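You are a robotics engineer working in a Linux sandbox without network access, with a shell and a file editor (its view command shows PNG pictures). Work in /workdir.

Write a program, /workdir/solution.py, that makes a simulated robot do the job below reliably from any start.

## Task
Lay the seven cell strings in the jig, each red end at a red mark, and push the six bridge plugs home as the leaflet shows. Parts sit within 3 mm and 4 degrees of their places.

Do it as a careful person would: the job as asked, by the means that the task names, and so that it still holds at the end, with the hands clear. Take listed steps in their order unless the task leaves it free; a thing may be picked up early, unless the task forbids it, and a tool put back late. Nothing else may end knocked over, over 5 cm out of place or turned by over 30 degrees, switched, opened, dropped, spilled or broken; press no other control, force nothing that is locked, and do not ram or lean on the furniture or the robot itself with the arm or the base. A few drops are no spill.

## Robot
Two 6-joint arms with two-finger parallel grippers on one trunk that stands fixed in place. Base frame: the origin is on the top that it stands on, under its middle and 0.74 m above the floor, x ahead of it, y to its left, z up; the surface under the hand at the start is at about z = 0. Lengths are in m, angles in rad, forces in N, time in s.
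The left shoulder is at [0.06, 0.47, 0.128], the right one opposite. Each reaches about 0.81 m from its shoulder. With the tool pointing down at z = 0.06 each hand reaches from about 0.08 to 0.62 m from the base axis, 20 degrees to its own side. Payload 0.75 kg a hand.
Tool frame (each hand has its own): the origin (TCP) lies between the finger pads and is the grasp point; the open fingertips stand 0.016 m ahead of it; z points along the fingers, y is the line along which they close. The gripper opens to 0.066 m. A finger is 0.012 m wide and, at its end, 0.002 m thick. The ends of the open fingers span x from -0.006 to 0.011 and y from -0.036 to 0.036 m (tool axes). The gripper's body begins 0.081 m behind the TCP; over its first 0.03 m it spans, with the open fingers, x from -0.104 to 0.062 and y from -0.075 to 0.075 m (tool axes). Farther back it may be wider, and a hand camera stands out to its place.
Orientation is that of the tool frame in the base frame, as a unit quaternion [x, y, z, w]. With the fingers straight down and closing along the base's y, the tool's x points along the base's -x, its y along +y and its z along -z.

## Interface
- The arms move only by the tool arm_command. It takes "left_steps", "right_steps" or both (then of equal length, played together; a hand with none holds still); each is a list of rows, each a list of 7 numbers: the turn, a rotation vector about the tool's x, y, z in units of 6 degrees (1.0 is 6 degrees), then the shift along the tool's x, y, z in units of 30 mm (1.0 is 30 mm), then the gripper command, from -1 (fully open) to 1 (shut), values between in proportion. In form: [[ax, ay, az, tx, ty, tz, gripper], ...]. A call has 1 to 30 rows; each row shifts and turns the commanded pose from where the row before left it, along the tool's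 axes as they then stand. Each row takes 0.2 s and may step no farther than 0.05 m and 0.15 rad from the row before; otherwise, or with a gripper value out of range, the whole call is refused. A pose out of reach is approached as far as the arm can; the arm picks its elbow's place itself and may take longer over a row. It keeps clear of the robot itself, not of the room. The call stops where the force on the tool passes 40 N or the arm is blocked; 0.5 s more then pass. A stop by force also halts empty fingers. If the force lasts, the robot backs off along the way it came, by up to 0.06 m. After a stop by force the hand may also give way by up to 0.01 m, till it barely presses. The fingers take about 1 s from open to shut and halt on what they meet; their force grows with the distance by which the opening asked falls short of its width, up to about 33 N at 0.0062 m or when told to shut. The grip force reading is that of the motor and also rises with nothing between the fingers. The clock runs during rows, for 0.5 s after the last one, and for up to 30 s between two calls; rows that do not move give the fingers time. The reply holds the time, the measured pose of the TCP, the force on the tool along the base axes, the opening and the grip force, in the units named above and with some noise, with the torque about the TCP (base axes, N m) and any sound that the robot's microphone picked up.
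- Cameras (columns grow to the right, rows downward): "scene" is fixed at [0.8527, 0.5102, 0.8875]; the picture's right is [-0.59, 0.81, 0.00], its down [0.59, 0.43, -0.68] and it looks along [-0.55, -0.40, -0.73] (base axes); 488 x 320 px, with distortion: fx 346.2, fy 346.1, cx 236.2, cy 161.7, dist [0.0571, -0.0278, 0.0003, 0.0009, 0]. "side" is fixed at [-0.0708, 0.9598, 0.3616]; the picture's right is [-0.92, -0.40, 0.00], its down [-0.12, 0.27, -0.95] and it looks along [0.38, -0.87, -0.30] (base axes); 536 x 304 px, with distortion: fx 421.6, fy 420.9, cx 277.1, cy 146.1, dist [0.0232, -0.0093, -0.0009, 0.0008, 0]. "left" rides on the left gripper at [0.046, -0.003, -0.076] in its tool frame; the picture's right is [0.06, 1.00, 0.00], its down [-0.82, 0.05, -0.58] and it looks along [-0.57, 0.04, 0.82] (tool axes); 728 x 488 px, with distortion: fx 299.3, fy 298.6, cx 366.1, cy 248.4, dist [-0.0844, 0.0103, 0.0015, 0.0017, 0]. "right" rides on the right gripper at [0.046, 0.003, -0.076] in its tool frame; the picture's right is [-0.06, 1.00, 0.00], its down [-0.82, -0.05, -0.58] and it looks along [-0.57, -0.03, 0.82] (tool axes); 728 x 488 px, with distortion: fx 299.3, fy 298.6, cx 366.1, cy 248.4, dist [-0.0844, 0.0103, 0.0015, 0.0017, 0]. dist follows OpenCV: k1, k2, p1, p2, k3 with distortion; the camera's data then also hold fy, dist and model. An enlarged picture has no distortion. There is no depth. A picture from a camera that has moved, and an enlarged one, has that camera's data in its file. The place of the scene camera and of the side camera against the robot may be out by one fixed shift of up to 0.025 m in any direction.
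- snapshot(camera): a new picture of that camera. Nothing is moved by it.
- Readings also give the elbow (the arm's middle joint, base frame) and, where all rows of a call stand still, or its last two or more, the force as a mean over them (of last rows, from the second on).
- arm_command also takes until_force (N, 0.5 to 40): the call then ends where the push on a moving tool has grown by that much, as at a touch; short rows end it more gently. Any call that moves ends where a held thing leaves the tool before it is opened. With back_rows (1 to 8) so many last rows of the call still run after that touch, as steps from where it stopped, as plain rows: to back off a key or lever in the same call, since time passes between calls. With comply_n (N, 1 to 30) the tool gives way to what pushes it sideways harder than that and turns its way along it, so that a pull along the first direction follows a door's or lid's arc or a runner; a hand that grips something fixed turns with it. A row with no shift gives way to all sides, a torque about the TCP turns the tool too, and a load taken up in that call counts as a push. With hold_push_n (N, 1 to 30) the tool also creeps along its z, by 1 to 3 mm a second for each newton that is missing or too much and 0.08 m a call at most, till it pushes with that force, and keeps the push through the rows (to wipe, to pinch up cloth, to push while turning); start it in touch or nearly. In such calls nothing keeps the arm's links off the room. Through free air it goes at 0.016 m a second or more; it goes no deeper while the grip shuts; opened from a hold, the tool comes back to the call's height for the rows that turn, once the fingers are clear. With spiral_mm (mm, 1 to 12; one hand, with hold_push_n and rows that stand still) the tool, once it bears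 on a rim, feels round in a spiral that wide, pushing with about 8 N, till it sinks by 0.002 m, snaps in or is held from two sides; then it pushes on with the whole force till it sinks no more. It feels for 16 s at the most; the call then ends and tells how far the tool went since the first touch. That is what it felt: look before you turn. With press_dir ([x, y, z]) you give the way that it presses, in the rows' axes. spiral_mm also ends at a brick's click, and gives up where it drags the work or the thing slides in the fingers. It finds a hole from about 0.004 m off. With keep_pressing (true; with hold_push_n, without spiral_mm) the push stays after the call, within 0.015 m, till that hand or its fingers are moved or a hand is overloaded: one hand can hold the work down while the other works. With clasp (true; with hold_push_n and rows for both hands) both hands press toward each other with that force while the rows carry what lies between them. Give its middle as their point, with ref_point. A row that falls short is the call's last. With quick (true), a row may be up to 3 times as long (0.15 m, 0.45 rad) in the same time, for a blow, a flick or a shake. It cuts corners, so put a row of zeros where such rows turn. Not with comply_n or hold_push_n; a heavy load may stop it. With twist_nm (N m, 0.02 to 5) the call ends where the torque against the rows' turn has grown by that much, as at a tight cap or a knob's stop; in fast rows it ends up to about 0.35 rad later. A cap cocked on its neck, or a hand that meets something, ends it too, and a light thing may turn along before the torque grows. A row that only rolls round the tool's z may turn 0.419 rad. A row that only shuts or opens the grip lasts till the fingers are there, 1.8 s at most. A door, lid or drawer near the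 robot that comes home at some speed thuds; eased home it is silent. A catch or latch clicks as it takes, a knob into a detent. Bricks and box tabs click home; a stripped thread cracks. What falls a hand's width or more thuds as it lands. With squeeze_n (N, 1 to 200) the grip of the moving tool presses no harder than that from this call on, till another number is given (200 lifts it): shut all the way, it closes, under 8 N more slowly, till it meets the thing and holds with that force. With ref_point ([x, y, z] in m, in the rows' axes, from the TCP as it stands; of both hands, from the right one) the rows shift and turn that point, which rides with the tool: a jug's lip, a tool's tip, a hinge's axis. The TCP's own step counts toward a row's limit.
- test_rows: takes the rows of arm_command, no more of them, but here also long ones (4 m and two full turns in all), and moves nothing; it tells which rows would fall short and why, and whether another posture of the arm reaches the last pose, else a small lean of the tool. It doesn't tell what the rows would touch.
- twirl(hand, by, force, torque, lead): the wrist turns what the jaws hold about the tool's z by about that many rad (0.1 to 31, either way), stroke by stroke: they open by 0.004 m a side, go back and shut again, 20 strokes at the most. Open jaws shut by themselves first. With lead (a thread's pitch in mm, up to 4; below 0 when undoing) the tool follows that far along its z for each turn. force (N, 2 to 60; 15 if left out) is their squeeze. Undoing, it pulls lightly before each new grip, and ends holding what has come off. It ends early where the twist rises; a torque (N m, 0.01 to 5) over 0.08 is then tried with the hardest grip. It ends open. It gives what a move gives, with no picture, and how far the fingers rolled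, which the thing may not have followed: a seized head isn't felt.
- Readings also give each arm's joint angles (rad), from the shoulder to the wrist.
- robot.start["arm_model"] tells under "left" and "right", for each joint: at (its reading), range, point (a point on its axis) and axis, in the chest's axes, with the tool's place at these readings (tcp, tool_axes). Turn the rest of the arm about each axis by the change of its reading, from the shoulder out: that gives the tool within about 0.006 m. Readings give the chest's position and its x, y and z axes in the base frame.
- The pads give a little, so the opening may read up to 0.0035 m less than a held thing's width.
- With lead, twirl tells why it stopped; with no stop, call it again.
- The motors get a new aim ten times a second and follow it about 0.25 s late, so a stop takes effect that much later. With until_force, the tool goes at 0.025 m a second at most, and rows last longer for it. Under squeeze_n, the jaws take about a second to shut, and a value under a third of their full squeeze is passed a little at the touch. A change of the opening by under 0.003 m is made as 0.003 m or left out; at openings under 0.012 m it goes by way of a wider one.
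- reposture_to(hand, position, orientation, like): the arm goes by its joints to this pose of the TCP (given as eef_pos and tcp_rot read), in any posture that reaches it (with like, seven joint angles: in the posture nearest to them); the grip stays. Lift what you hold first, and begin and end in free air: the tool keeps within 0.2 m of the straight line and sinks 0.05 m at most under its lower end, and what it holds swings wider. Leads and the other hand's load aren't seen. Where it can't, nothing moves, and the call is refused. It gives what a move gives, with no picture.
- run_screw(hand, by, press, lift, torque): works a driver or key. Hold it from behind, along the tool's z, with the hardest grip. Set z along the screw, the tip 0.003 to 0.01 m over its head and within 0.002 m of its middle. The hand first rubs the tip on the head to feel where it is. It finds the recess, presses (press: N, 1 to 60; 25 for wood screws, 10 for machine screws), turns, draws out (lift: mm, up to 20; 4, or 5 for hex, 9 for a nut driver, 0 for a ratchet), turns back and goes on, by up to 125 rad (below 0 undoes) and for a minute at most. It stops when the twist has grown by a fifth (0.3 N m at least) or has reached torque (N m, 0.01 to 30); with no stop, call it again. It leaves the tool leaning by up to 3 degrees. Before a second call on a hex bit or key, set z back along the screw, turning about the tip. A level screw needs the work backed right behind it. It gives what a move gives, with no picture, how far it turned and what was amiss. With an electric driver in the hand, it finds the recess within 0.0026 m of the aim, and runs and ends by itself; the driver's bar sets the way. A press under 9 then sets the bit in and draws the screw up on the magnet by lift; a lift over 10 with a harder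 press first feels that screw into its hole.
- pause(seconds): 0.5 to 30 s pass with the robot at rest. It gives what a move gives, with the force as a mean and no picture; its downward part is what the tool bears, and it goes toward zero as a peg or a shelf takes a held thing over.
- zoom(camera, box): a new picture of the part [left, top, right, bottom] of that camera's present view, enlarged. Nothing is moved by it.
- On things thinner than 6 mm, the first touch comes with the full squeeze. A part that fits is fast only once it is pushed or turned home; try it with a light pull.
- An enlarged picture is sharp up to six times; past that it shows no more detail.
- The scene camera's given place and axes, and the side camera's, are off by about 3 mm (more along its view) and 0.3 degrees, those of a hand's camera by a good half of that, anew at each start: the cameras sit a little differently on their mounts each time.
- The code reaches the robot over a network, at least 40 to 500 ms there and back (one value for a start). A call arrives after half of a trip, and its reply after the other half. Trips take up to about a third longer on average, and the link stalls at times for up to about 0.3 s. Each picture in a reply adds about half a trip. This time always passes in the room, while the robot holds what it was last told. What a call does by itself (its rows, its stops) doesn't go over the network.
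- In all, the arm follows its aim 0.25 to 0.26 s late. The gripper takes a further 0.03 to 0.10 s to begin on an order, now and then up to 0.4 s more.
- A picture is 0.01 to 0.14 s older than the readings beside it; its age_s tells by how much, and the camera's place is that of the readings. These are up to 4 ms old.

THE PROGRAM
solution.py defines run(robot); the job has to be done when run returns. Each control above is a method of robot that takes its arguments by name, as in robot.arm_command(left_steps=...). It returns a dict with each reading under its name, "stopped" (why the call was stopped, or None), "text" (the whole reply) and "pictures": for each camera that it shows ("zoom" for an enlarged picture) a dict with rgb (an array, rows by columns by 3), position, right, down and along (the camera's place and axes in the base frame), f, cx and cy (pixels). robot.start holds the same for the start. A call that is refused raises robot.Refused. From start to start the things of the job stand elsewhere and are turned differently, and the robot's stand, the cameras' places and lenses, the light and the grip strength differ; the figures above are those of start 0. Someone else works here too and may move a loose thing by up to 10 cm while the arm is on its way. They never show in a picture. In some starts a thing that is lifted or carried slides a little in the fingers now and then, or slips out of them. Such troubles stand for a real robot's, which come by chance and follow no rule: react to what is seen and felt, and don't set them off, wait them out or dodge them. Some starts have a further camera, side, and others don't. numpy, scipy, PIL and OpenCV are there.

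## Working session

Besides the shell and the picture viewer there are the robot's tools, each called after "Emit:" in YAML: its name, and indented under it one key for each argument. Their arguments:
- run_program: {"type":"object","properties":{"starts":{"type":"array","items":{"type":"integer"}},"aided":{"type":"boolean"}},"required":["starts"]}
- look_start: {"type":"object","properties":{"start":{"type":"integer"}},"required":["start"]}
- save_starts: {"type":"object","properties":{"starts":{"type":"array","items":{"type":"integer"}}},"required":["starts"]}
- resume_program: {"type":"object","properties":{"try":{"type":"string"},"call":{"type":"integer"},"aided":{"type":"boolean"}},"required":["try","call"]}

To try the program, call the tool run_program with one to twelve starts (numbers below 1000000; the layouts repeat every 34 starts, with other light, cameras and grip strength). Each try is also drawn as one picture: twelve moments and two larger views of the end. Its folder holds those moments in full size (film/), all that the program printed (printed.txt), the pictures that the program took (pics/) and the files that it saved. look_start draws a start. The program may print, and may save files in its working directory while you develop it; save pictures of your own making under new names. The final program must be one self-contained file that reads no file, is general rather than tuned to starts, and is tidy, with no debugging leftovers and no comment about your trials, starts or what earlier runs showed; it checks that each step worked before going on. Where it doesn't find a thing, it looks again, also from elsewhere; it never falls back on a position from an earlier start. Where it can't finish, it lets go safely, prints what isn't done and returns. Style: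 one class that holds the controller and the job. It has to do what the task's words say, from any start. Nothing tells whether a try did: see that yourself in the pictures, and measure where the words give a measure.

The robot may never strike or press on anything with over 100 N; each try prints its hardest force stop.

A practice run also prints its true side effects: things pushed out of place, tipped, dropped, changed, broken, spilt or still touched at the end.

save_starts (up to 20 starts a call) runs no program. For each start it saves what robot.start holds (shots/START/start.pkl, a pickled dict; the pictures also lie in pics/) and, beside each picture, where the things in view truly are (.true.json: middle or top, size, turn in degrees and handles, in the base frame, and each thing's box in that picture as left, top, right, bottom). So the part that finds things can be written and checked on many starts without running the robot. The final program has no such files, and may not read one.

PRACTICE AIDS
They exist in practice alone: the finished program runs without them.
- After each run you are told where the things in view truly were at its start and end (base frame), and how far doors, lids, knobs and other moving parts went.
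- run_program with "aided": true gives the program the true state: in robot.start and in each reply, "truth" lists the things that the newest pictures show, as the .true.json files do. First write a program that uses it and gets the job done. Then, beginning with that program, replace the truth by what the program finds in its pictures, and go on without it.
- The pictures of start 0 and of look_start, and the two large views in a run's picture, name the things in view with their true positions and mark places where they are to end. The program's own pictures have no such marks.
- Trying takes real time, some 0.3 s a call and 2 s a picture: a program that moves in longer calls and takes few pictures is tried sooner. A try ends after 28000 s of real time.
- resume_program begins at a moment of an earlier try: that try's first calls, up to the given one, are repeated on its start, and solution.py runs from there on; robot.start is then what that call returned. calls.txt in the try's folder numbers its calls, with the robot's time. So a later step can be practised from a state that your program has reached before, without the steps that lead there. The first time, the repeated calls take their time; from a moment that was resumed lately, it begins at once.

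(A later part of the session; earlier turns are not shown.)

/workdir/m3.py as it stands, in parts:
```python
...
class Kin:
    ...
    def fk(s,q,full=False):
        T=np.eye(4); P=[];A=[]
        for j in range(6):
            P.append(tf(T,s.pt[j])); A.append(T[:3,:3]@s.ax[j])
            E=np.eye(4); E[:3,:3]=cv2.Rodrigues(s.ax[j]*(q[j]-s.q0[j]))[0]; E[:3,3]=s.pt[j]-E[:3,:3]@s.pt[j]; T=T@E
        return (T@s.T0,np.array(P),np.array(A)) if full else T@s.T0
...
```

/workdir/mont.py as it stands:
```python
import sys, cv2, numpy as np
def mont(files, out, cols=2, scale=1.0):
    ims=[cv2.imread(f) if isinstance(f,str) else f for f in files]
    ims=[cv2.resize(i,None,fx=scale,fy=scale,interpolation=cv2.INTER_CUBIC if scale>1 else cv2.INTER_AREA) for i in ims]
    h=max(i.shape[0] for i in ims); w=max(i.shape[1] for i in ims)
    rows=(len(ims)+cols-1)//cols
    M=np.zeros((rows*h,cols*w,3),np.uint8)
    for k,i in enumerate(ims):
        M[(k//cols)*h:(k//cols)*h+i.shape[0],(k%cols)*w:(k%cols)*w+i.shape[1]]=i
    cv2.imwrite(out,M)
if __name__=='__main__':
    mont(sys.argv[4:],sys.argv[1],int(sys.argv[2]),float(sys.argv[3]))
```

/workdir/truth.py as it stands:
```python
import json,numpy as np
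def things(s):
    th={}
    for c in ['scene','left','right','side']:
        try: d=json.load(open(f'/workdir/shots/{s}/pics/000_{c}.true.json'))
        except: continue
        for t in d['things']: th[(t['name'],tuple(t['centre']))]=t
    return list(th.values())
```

```bash
cd /workdir && cat m4.py && cat m6.py
```

```text
from ed import *
from truth import things
from mont import mont
from m3 import Kin,JI,S,log6
np.set_printoptions(precision=2, suppress=True, linewidth=170)
mm=1e-3
par=dict(P=45,D=104,s=9.5,ma=9,mb=6,rr=4.5,jz=22, cx=75,ch=21,cw=9,cr=1.2,pl=5.4,pw=1.3,c0=63,cg=1,cy=18.5,bz=3,bl=85,bw=20, pr=2,pb=15,pt=6,ph=24,pin=9.5,pinr=2,pinl=15)
DARK=np.array([0,.5,.5]); YEL=np.array([-.5,-.5,1]); LUM=np.ones(3)/3
def models(d):
    d={k:v*mm for k,v in d.items()}; g=type('g',(),d); o=[]
    for e in(-1,1):
        for i in range(7): o+=rect([e*g.D,(i-3)*g.P,0],g.ma*X,g.mb*Y,DARK,(3,4))
        for j in range(3):
            for k in(-1,1): o+=ring([e*g.D,(2*j-3+(1.5 if e>0 else .5))*g.P+k*g.s,0],g.rr,Z)
    s=[]
    L=(2*g.c0-3*2*g.cg)/4
    for i in range(4): s+=rect([(i-1.5)*(L+2*g.cg),0,g.bz],L/2*X,g.cy*Y,X,(4,4))
    s+=rect([0,0,g.bz],g.bl*X,g.bw*Y,-X,(4,0))
    for e in(1,-1):
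        c=np.array([e*g.cx,0,g.ch]); s+=box([e*g.cx,0,(g.ch+g.bz)/2],[g.cw,g.cw,(g.ch-g.bz)/2],g.cr,O,3,-Z)
        for u,v in(((X,Y),(Y,X)) if e>0 else ((Y,X),)):
            for k in(1,-1):
                s+=edge(c+k*g.pl*u-g.pw*v,c+k*g.pl*u+g.pw*v,1,k*u,Z,-Z,-DARK)
                for j in(1,-1): s+=edge(c+k*g.pl*.4*u+j*g.pw*v,c+k*g.pl*u+j*g.pw*v,2,j*v,Z,-Z,-DARK,inset=.25)
    p=box([0,0,g.ph/2],[g.pt,g.pb,g.ph/2],g.pr,YEL,5)
    for k in(1,-1):
        a,b=[0,k*g.pin,-.002],[0,k*g.pin,-.012]
        p+=edge(a,b,5,O,O,O,O,g.pinr)+edge(b,a,5,O,O,O,O,g.pinr)
    return dict(jig=np.array(o),string=np.array(s),plug=np.array(p))
own=dict(jig=[],string=[cuboid([e*.075,0,.012],[.0083,.0083,.0083]) for e in(1,-1)],plug=[cuboid([0,0,.012],[.0052,.0142,.0112])])
def place(kind,x,d):
    T=se3(np.r_[0,0,x[2],x[0],x[1],0])
    if kind=='jig': T[2,3]=d['jz']*mm
    if kind=='plug': T=T@np.array([[0,0,-1,.0045],[0,1,0,0],[1,0,0,d['pt']*mm],[0,0,0,1]])
    return T
objs=[('jig',np.array([.3145,.0014,-.005]))]
for t in things(0):
    if 'string' in t['name']: objs.append(('string',np.r_[t['centre'][:2],np.radians(t['yaw']+90)]))
    if t['name']=='bridge plug' and t['tilt']>45: objs.append(('plug',np.r_[t['centre'][:2],np.radians(t['yaw']+90)]))
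x0=np.array([o[1] for o in objs]); K=Kin(S,'right')
L4=pickle.load(open('runs/004_start0/log.pkl','rb')); L5=pickle.load(open('runs/005_start0/log.pkl','rb'))
views=[L4[i] for i in(0,1,2,3,4,7,8,9,10)]+[L5[i] for i in(0,1,3,5,6,8,10,12,14)]
zooms=[(L5[i],9+k) for i,k in((2,1),(4,2),(7,4),(9,5),(15,8))]
dq=np.radians([0,.87,-1.1,-3.84,.55,2.24]); Tc=[]
M0=np.eye(4); M0[:3,:3]=Rot.from_quat(S['right_tcp_rot']).as_matrix(); M0[:3,3]=S['right_eef_pos']; mount=inv(M0)@campose(S['pictures']['right'])
for v in views:
    q=np.array(v['read']['right_joint angles'])[JI]; Tc.append(K.fk(q+dq)@inv(K.fk(q))@campose(v['pic']))
pics=[(v['pic'],i) for i,v in enumerate(views)]+[(v['pic'],i) for v,i in zooms]
fing=[(inv(mount),f) for f in fingers(.066,.003)]
xs=x0.copy(); names=list(par); Tz={k:np.eye(4) for k in range(len(views),len(pics))}
def observe(p,C,Ms,rad):
    out=[]
    sol=fing+[(inv(C)@place(k,x,par),h) for (k,_),x in zip(objs,xs) for h in own[k]]
    for j,((k,_),x) in enumerate(zip(objs,xs)):
        ob=measure(p,inv(C)@place(k,x,par),Ms[k],rad*(p['f']/299)**.7,sol,1.6 if 'dist' in p else 2.5)
        if ob[0].sum()>12: out.append((j,ob))
    return out
Ms=models(par)
C=[Tc[i].copy() for p,i in pics]
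for k,(p,i) in enumerate(pics):
    if k>=len(views): C[k]=C[i].copy()
    for _ in range(2):
        sol=fing+[(inv(C[k])@place(kk,x,par),h) for (kk,_),x in zip(objs,xs) for h in own[kk]]
        z=(p['f']/299)**.7
        dx,dy=acquire(p,[(inv(C[k])@place(kk,x,par),Ms[kk],sol) for (kk,_),x in zip(objs,xs)],24*z,2*z)
        C[k]=C[k]@se3(np.array([0,0,0,-dx,-dy,0])/p['f']*(C[k][2,3]-.01)/.85)
    for rad in(7,6,5,4,3,2):
        obs=observe(p,C[k],Ms,rad)
        r=least_squares(lambda x:np.concatenate([resid(p,inv(C[k]@se3(x))@place(objs[j][0],xs[j],par),Ms[objs[j][0]],ob) for j,ob in obs]+[x*[50,50,50,300,300,300]]),np.zeros(6),loss='cauchy',f_scale=rad/3,x_scale=.001,max_nfev=20); C[k]=C[k]@se3(r.x)
for it in range(5):
    Ms=models(par); OB=[observe(p,C[k],Ms,2.5 if it<3 else 1.5) for k,(p,i) in enumerate(pics)]
    n1=len(names); n2=n1+xs.size
    def f(x):
        d={k:par[k]+v for k,v in zip(names,x)}; Ms=models(d); xx=xs+x[n1:n2].reshape(-1,3)*[mm,mm,.01]; out=[]
        for k,(p,i) in enumerate(pics):
            Ci=inv(C[k]@se3(x[n2+6*k:n2+6*k+6]*mm))
            out+=[resid(p,Ci@place(objs[j][0],xx[j],d),Ms[objs[j][0]],ob) for j,ob in OB[k]]
        return np.concatenate(out),np.r_[((xx-x0)[1:]/[.0001,.0001,.003]).ravel(),x[:n1]*1,x[n2:]*.01]
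    N=n2+6*len(pics); x=np.zeros(N); r0,p0=f(x); J=np.array([(np.concatenate(f(np.eye(N)[i]*.01))-np.r_[r0,p0])/.01 for i in range(N)]).T; r0=np.r_[r0,p0]
    for _ in range(8):
        r=r0+J@x; w=1/(1+(r/.5)**2); w[-len(p0):]=1; x=-np.linalg.solve(J.T@(J*w[:,None]),J.T@(w*r0))
    par={k:par[k]+v for k,v in zip(names,x)}; xs=xs+x[n1:n2].reshape(-1,3)*[mm,mm,.01]; C=[c@se3(x[n2+6*k:n2+6*k+6]*mm) for k,c in enumerate(C)]
    print(len(r),np.median(abs(r)),{k:round(float(v),2) for k,v in par.items()},flush=True)
print((xs-x0)*[1e3,1e3,57],xs[0]*1e3)
pickle.dump((par,xs,[(views[i]['read'],views[i]['pic'],C[i]) for i in range(len(views))],[(pics[k][0],C[k]) for k in range(len(pics))]),open('ba.pkl','wb'))
ims=[]
for k in(12,14,20,21,22,18):
    im=pics[k][0]['rgb'].copy()
    for j,ob in OB[k]: draw(im,pics[k][0],inv(C[k])@place(objs[j][0],xs[j],par),Ms[objs[j][0]],ob)
    ims.append(im[...,::-1].copy())
mont(ims,'v/a.png',2,1)
from ed import *
from mont import mont
from m3 import Kin,JI,S,log6
np.set_printoptions(precision=2, suppress=True, linewidth=170)
LUM=np.ones(3)/3
def model(a,w):
    a=a*1e-3; o=[]
    for s in(1,-1):
        m=np.array([1,s,1]); A=np.array([.009,w/2,.016]); B=A+[-a[0],0,0]; A2=A+[0,a[1],0]
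        o+=edge(A*m,B*m,5,[0,-s,.3],O,O,LUM,inset=.2)
        o+=edge(B*m,(B+[-a[2],a[3],-.03])*m,10,[-.3,-s,0],O,O,LUM,inset=.1)
        o+=edge(A2*m,(A2+[a[4],a[5],-.03])*m,10,[1,0,.3],O,O,LUM,inset=.1)
    return np.array(o)
def given(d,h):
    m=d['arm_model'][h]; K=Kin(d,h); return inv(K.T0)@campose(d['pictures'][h])
L=pickle.load(open('runs/006_start0/log.pkl','rb'))[-6:-1]
G=inv(given(S,'right')); ws=[l['read']['right_grip_width'] for l in L]; print(ws)
a=np.array([10,2,5,0,9,9.]); t=np.zeros(3)
for rad in(12,9,6,4,3,2):
    ob=[measure(l['pic'],G@se3(np.r_[0,0,0,t*1e-3]),model(a,w),rad) for l,w in zip(L,ws)]
    r=least_squares(lambda x:np.concatenate([resid(l['pic'],G@se3(np.r_[0,0,0,x[6:]*1e-3]),model(x[:6],w),o) for l,w,o in zip(L,ws,ob)]+[(x-np.r_[10,2,5,0,9,9,0,0,0])*.1]),np.r_[a,t],loss='cauchy',f_scale=rad/4); a,t=r.x[:6],r.x[6:]
print(a,t,np.median(abs(r.fun)))
ims=[]
for l,w,o in list(zip(L,ws,ob))[::3]:
    im=l['pic']['rgb'].copy(); draw(im,l['pic'],G@se3(np.r_[0,0,0,t*1e-3]),model(a,w),o); ims.append(im[120:330,130:600,::-1].copy())
M=model(a,.066)
for h in('left','right'):
    ts=[];gs=[]
    for s in range(34):
        d=pickle.load(open(f'shots/{s}/start.pkl','rb')); p=d['pictures'][h]; G=inv(given(d,h)); t=np.zeros(3); gs.append(log6(inv(G))*1e3)
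        for rad in(14,9,6,4,3,2):
            o=measure(p,G@se3(np.r_[0,0,0,t*1e-3]),M,rad); r=least_squares(lambda x:resid(p,G@se3(np.r_[0,0,0,x*1e-3]),M,o),t,loss='cauchy',f_scale=rad/4); t=r.x
        ts.append(np.r_[t,np.median(abs(r.fun))])
    ts=np.array(ts); gs=np.array(gs); print(h,ts.mean(0),ts.std(0),abs(ts).max(0),'given',gs.mean(0),gs.std(0),'true pos',(gs[:,3:]-ts[:,:3]).std(0))
# leaflet board, rectified with trial slopes
par,xs,V,PC=pickle.load(open('ba.pkl','rb'))
Tl=se3(np.array([0,0,np.radians(-1),.571,.127,0]))
for k in(1,5,0):
    p,C=PC[k]; im=p['rgb'].copy()
    for top,col in((.03,(255,0,0)),(.06,(0,255,0)),(.0965,(0,0,255))):
        for y in(-.21,.21):
            P=np.linspace([-.0965,y,0],[top,y,.265],20); P=tf(inv(C)@Tl,P); P=P[np.hypot(P[:,0],P[:,1])<1.6*P[:,2]]
            if len(P): cv2.polylines(im,[np.round(proj(p,P)).astype(np.int32)],False,col)
    P=tf(inv(C)@Tl,np.linspace([-.0965,-.21,0],[-.0965,.21,0],20)); cv2.polylines(im,[np.round(proj(p,P)).astype(np.int32)],False,(255,0,255))
    if k==5:
        for z,r in((0,.04),(.03,.04),(.1,.02),(.2,.02)):
            t=np.linspace(0,6.28,30); P=tf(inv(C),np.c_[r*np.cos(t),r*np.sin(t),t*0+z]); cv2.polylines(im,[np.round(proj(p,P)).astype(np.int32)],False,(255,255,0))
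    ims.append(im[...,::-1].copy())
p=S['pictures']['side']; C=campose(p); im=p['rgb'].copy()
for top,col in((.03,(255,0,0)),(.06,(0,255,0)),(.0965,(0,0,255))):
    P=tf(inv(C)@Tl,np.array([[-.0965,.21,0],[top,.21,.265],[top,-.21,.265],[-.0965,-.21,0]])); cv2.polylines(im,[np.round(proj(p,P)).astype(np.int32)],True,col)
ims[-1]=im[...,::-1].copy()
mont([np.vstack(ims[:2])]+ims[2:],'v/a.png',2,1)
```

View /workdir/start0/pics/000_scene.png

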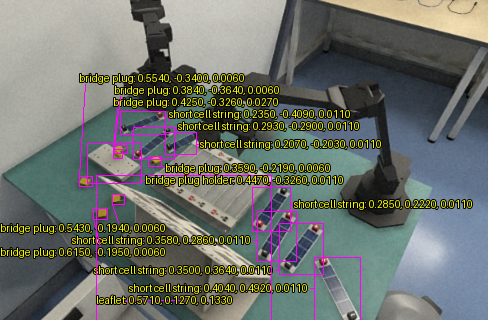

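```bash
cd /workdir && ls runs runs/005_start0/pics runs/004_start0/pics | head -90; python3 -c "
import pickle,numpy as np
from mont import mont
L=pickle.load(open('runs/005_start0/log.pkl','rb'))
print([(i,l['tag']) for i,l in enumerate(L)])
mont([L[i]['pic']['rgb'][...,::-1].copy() for i in (0,1,3,4,6,7)],'v/a.png',2,1)
"; cat solution.py | tail -40
```

```text
runs:
003_start0
004_start0
005_start0
006_start0
007_start0

runs/004_start0/pics:
000_left.json
000_left.png
000_right.json
000_right.png
000_scene.json
000_scene.png
000_side.json
000_side.png
007_right.json
007_right.png
064_right.json
064_right.png
066_right.json
066_right.png
069_right.json
069_right.png
071_right.json
071_right.png
073_right.json
073_right.png
076_right.json
076_right.png
078_right.json
078_right.png
081_right.json
081_right.png
083_right.json
083_right.png
085_right.json
085_right.png
088_right.json
088_right.png

runs/005_start0/pics:
000_left.json
000_left.png
000_right.json
000_right.png
000_scene.json
000_scene.png
000_side.json
000_side.png
003_right.json
003_right.png
006_right.json
006_right.png
007_zoom.json
007_zoom.png
009_right.json
009_right.png
010_zoom.json
010_zoom.png
012_right.json
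012_right.png
015_right.json
015_right.png
016_zoom.json
016_zoom.png
018_right.json
018_right.png
019_zoom.json
019_zoom.png
021_right.json
021_right.png
022_zoom.json
022_zoom.png
025_right.json
025_right.png
026_zoom.json
026_zoom.png
028_right.json
028_right.png
029_zoom.json
029_zoom.png
032_right.json
032_right.png
034_left.json
034_left.png
037_right.json
037_right.png
038_zoom.json
038_zoom.png
[(0, '([0.22, -0.05, 0.2], 0, 0)'), (1, '([0.21, -0.1, 0.12], 0, 10)'), (2, '([0.21, -0.1, 0.12], 0, 10)'), (3, '([0.19, -0.13, 0.07], 0, 0)'), (4, '([0.19, -0.13, 0.07], 0, 0)'), (5, '([0.37, -0.22, 0.12], 0, 0)'), (6, '([0.37, -0.22, 0.05], 0, 0)'), (7, '([0.37, -0.22, 0.05], 0, 0)'), (8, '([0.38, -0.28, 0.07], 0, 0)'), (9, '([0.38, -0.28, 0.07], 0, 0)'), (10, '([0.42, -0.326, 0.09], 0, 0)'), (11, '([0.42, -0.326, 0.09], 0, 0)'), (12, '([0.42, -0.326, 0.09], 90, 0)'), (13, '([0.42, -0.326, 0.09], 90, 0)'), (14, '([0.3, -0.22, 0.08], 90, -20)'), (15, '([0.3, -0.22, 0.08], 90, -20)'), (16, '([0.3, -0.1, 0.2], 0, 0)'), (17, ''), (18, ''), (19, ''), (20, ''), (21, '')]
    def __init__(s,S,h):
        m=S['arm_model'][h]; C=np.eye(4); C[:3,:3]=np.array(S['chest axes']).T; C[:3,3]=S['chest position']
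        s.q0=np.array(m['at'])[JI]; s.pt=tf(C,np.array(m['point'])[JI]); a=np.array(m['axis'])[JI]@C[:3,:3].T; s.ax=a/np.linalg.norm(a,axis=1)[:,None]
        T=np.eye(4); u,_,v=np.linalg.svd(np.array(m['tool_axes']).T); T[:3,:3]=u@v; T[:3,3]=m['tcp']; s.T0=C@T
    def fk(s,q,full=False):
        T=np.eye(4); P=[];A=[]
        for j in range(6):
            P.append(tf(T,s.pt[j])); A.append(T[:3,:3]@s.ax[j])
            E=np.eye(4); E[:3,:3]=cv2.Rodrigues(s.ax[j]*(q[j]-s.q0[j]))[0]; E[:3,3]=s.pt[j]-E[:3,:3]@s.pt[j]; T=T@E
        return (T@s.T0,np.array(P),np.array(A)) if full else T@s.T0
    def jac(s,q):
        T,P,A=s.fk(q,True); return T,np.c_[np.cross(A,T[:3,3]-P),A].T
    def ik(s,G,q):
        q=q.copy()
        for i in range(40):
            T,J=s.jac(q); e=np.r_[G[:3,3]-T[:3,3],cv2.Rodrigues(G[:3,:3]@T[:3,:3].T)[0].ravel()]
            if abs(e).max()<1e-6: break
            d=np.linalg.solve(J.T@J+1e-5*np.eye(6),J.T@e); q+=d/max(1,abs(d).max()/.3)
        return q
def run(robot):
    b=B(robot); h='right'; K=Kin(robot.start,h); rng=np.random.default_rng(0)
    b.go('left',pose([0.25,0.33,0.25],down(0)))
    b.rep=lambda *a:None
    np.set_printoptions(precision=0,suppress=True,linewidth=200)
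    Q=lambda:np.array(b.last[h+'_joint angles'])[JI]
    T=pose([0.28,-0.1,0.12],down(0))
    b.go(h,T,still=2); qc=K.ik(T,Q()); q0=qc.copy()
    def rep(tag):
        r=b.last; print(tag,'%.1f'%r['time'],'qc',1e3*(qc-q0),'q',1e3*(Q()-q0),'e mm',np.round(1e3*(b.meas(h)-b.cmd[h])[:3,3],1).tolist(),r[h+'_force'],r[h+'_ft_torque'])
    rep('')
    for s in (1,3,10):
        b.last=robot.pause(seconds=s); rep('pause')
    for j,st in ((1,.006),(2,.008),(4,.01)):
        for sg in [1]*6+[-1]*9+[1]*3:
            qc[j]+=sg*st; b.go(h,K.fk(qc),still=2); rep(j)
        b.last=robot.pause(seconds=5); rep('pause')
    b.go(h,pose([0.3,-0.1,0.15],down(0)))
    b.go('left',pose([0.3,0.1,0.16],down(-90,-55)),still=2); b.snap('left'); b.zoom('left',[200,200,530,440])
    b.go(h,pose([0.3,-0.1,0.15],down(90))); b.snap('left'); b.zoom('left',[200,200,530,440])
    b.save()
```

View /workdir/v/a.png

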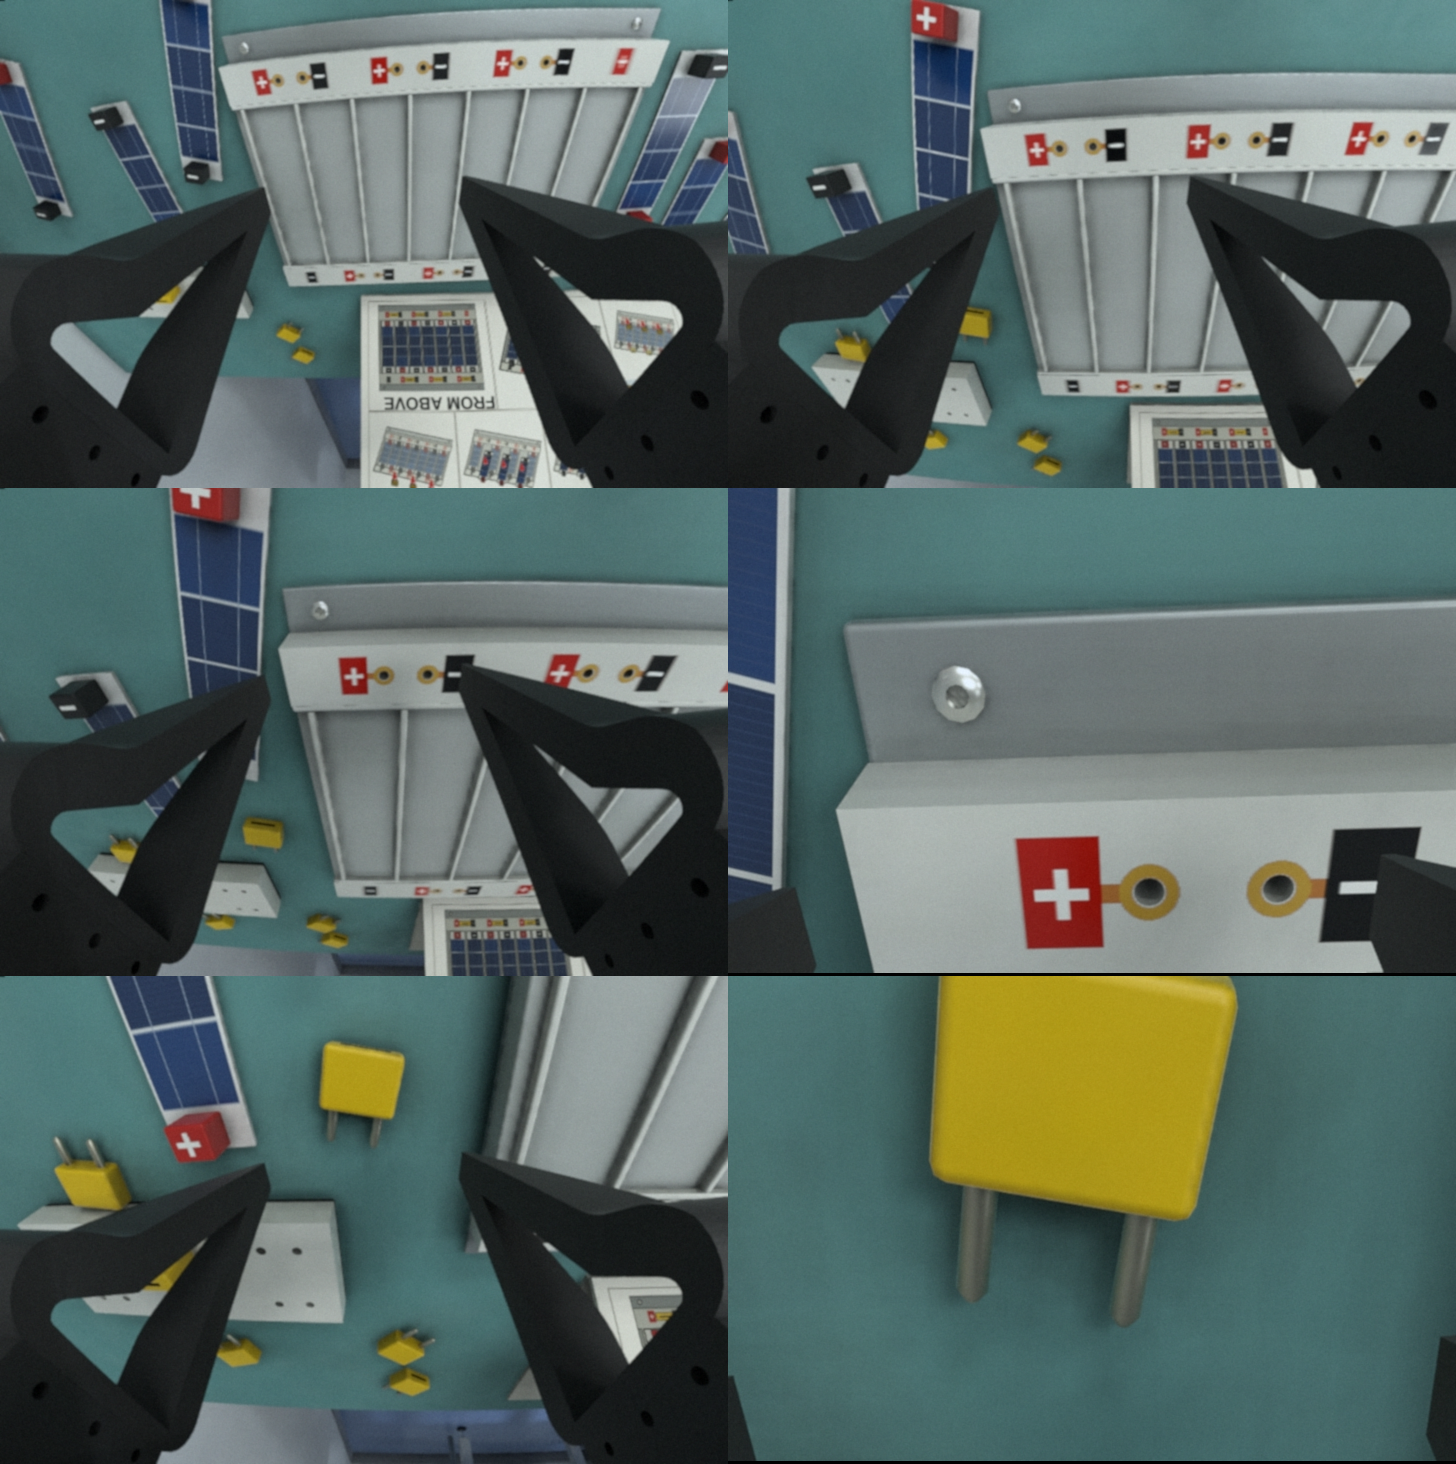

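```bash
cd /workdir && python3 -c "
from m3 import *
for s in (0,7):
  S=pickle.load(open(f'shots/{s}/start.pkl','rb'))
  for h in ('left','right'):
    K=Kin(S,h); T,P,A=K.fk(np.zeros(6),True); print(h); print(np.c_[P,A]); print(T[:3]); print(S['arm_model'][h]['range'])
"; python3 -c "
import pickle,numpy as np
from mont import mont
mont([pickle.load(open(f'shots/{s}/start.pkl','rb'))['pictures']['scene']['rgb'][...,::-1].copy() for s in range(1,13)],'v/a.png',4,.8)
"
```

```text
left
[[ 0.06    0.47    0.0802  0.      0.     -1.    ]
 [ 0.06    0.47    0.1282  0.0001  1.      0.    ]
 [ 0.1195  0.4699  0.4282  0.0001  1.     -0.    ]
 [ 0.1195  0.47    0.6282  0.     -0.     -1.    ]
 [ 0.1195  0.4699  0.7282  0.0001  1.      0.    ]
 [ 0.1195  0.4699  0.833  -0.      0.0001 -1.    ]]
[[ 1.      0.001  -0.0008  0.1193]
 [-0.001   1.     -0.0001  0.4699]
 [ 0.0008  0.0001  1.      0.928 ]]
[[-3.05433, 3.05433], [-1.81514, 1.22173], [0.0, 0.0], [0.03491, 3.10669], [-3.05433, 3.05433], [-1.8326, 2.19911], [-3.05433, 3.05433]]
right
[[ 0.0598 -0.47    0.0802  0.      0.      1.    ]
 [ 0.0598 -0.47    0.1282  0.0002  1.      0.    ]
 [ 0.1193 -0.47    0.4283  0.0002  1.      0.    ]
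 [ 0.1193 -0.47    0.6283 -0.0002 -0.      1.    ]
 [ 0.1193 -0.47    0.7282  0.0002  1.      0.    ]
 [ 0.1193 -0.47    0.833  -0.0001 -0.0001  1.    ]]
[[ 1.     -0.0007 -0.0009  0.1192]
 [ 0.0007  1.     -0.0001 -0.47  ]
 [ 0.0009  0.0001  1.      0.928 ]]
[[-3.05433, 3.05433], [-1.81514, 1.22173], [0.0, 0.0], [0.03491, 3.10669], [-3.05433, 3.05433], [-1.8326, 2.19911], [-3.05433, 3.05433]]
left
[[ 0.0602  0.4702  0.0802  0.      0.     -1.    ]
 [ 0.0602  0.4702  0.1282  0.0003  1.      0.    ]
 [ 0.1197  0.4702  0.4282  0.0003  1.     -0.    ]
 [ 0.1197  0.4702  0.6282  0.0001 -0.     -1.    ]
 [ 0.1197  0.4701  0.7282  0.0003  1.     -0.    ]
 [ 0.1196  0.4702  0.8329  0.0001 -0.     -1.    ]]
[[ 1.      0.0011 -0.0009  0.1196]
 [-0.0011  1.      0.      0.4702]
 [ 0.0009 -0.      1.      0.928 ]]
[[-3.05433, 3.05433], [-1.81514, 1.22173], [0.0, 0.0], [0.03491, 3.10669], [-3.05433, 3.05433], [-1.8326, 2.19911], [-3.05433, 3.05433]]
right
[[ 0.06   -0.4698  0.0802  0.      0.      1.    ]
 [ 0.06   -0.4698  0.1282  0.0001  1.      0.    ]
 [ 0.1195 -0.4698  0.4282  0.0001  1.      0.    ]
 [ 0.1195 -0.4698  0.6282  0.0001 -0.      1.    ]
 [ 0.1195 -0.4698  0.7283  0.0001  1.      0.    ]
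 [ 0.1195 -0.4698  0.8331  0.0002 -0.      1.    ]]
[[ 1.     -0.0007 -0.0007  0.1194]
 [ 0.0007  1.      0.     -0.4698]
 [ 0.0007 -0.      1.      0.928 ]]
[[-3.05433, 3.05433], [-1.81514, 1.22173], [0.0, 0.0], [0.03491, 3.10669], [-3.05433, 3.05433], [-1.8326, 2.19911], [-3.05433, 3.05433]]
```

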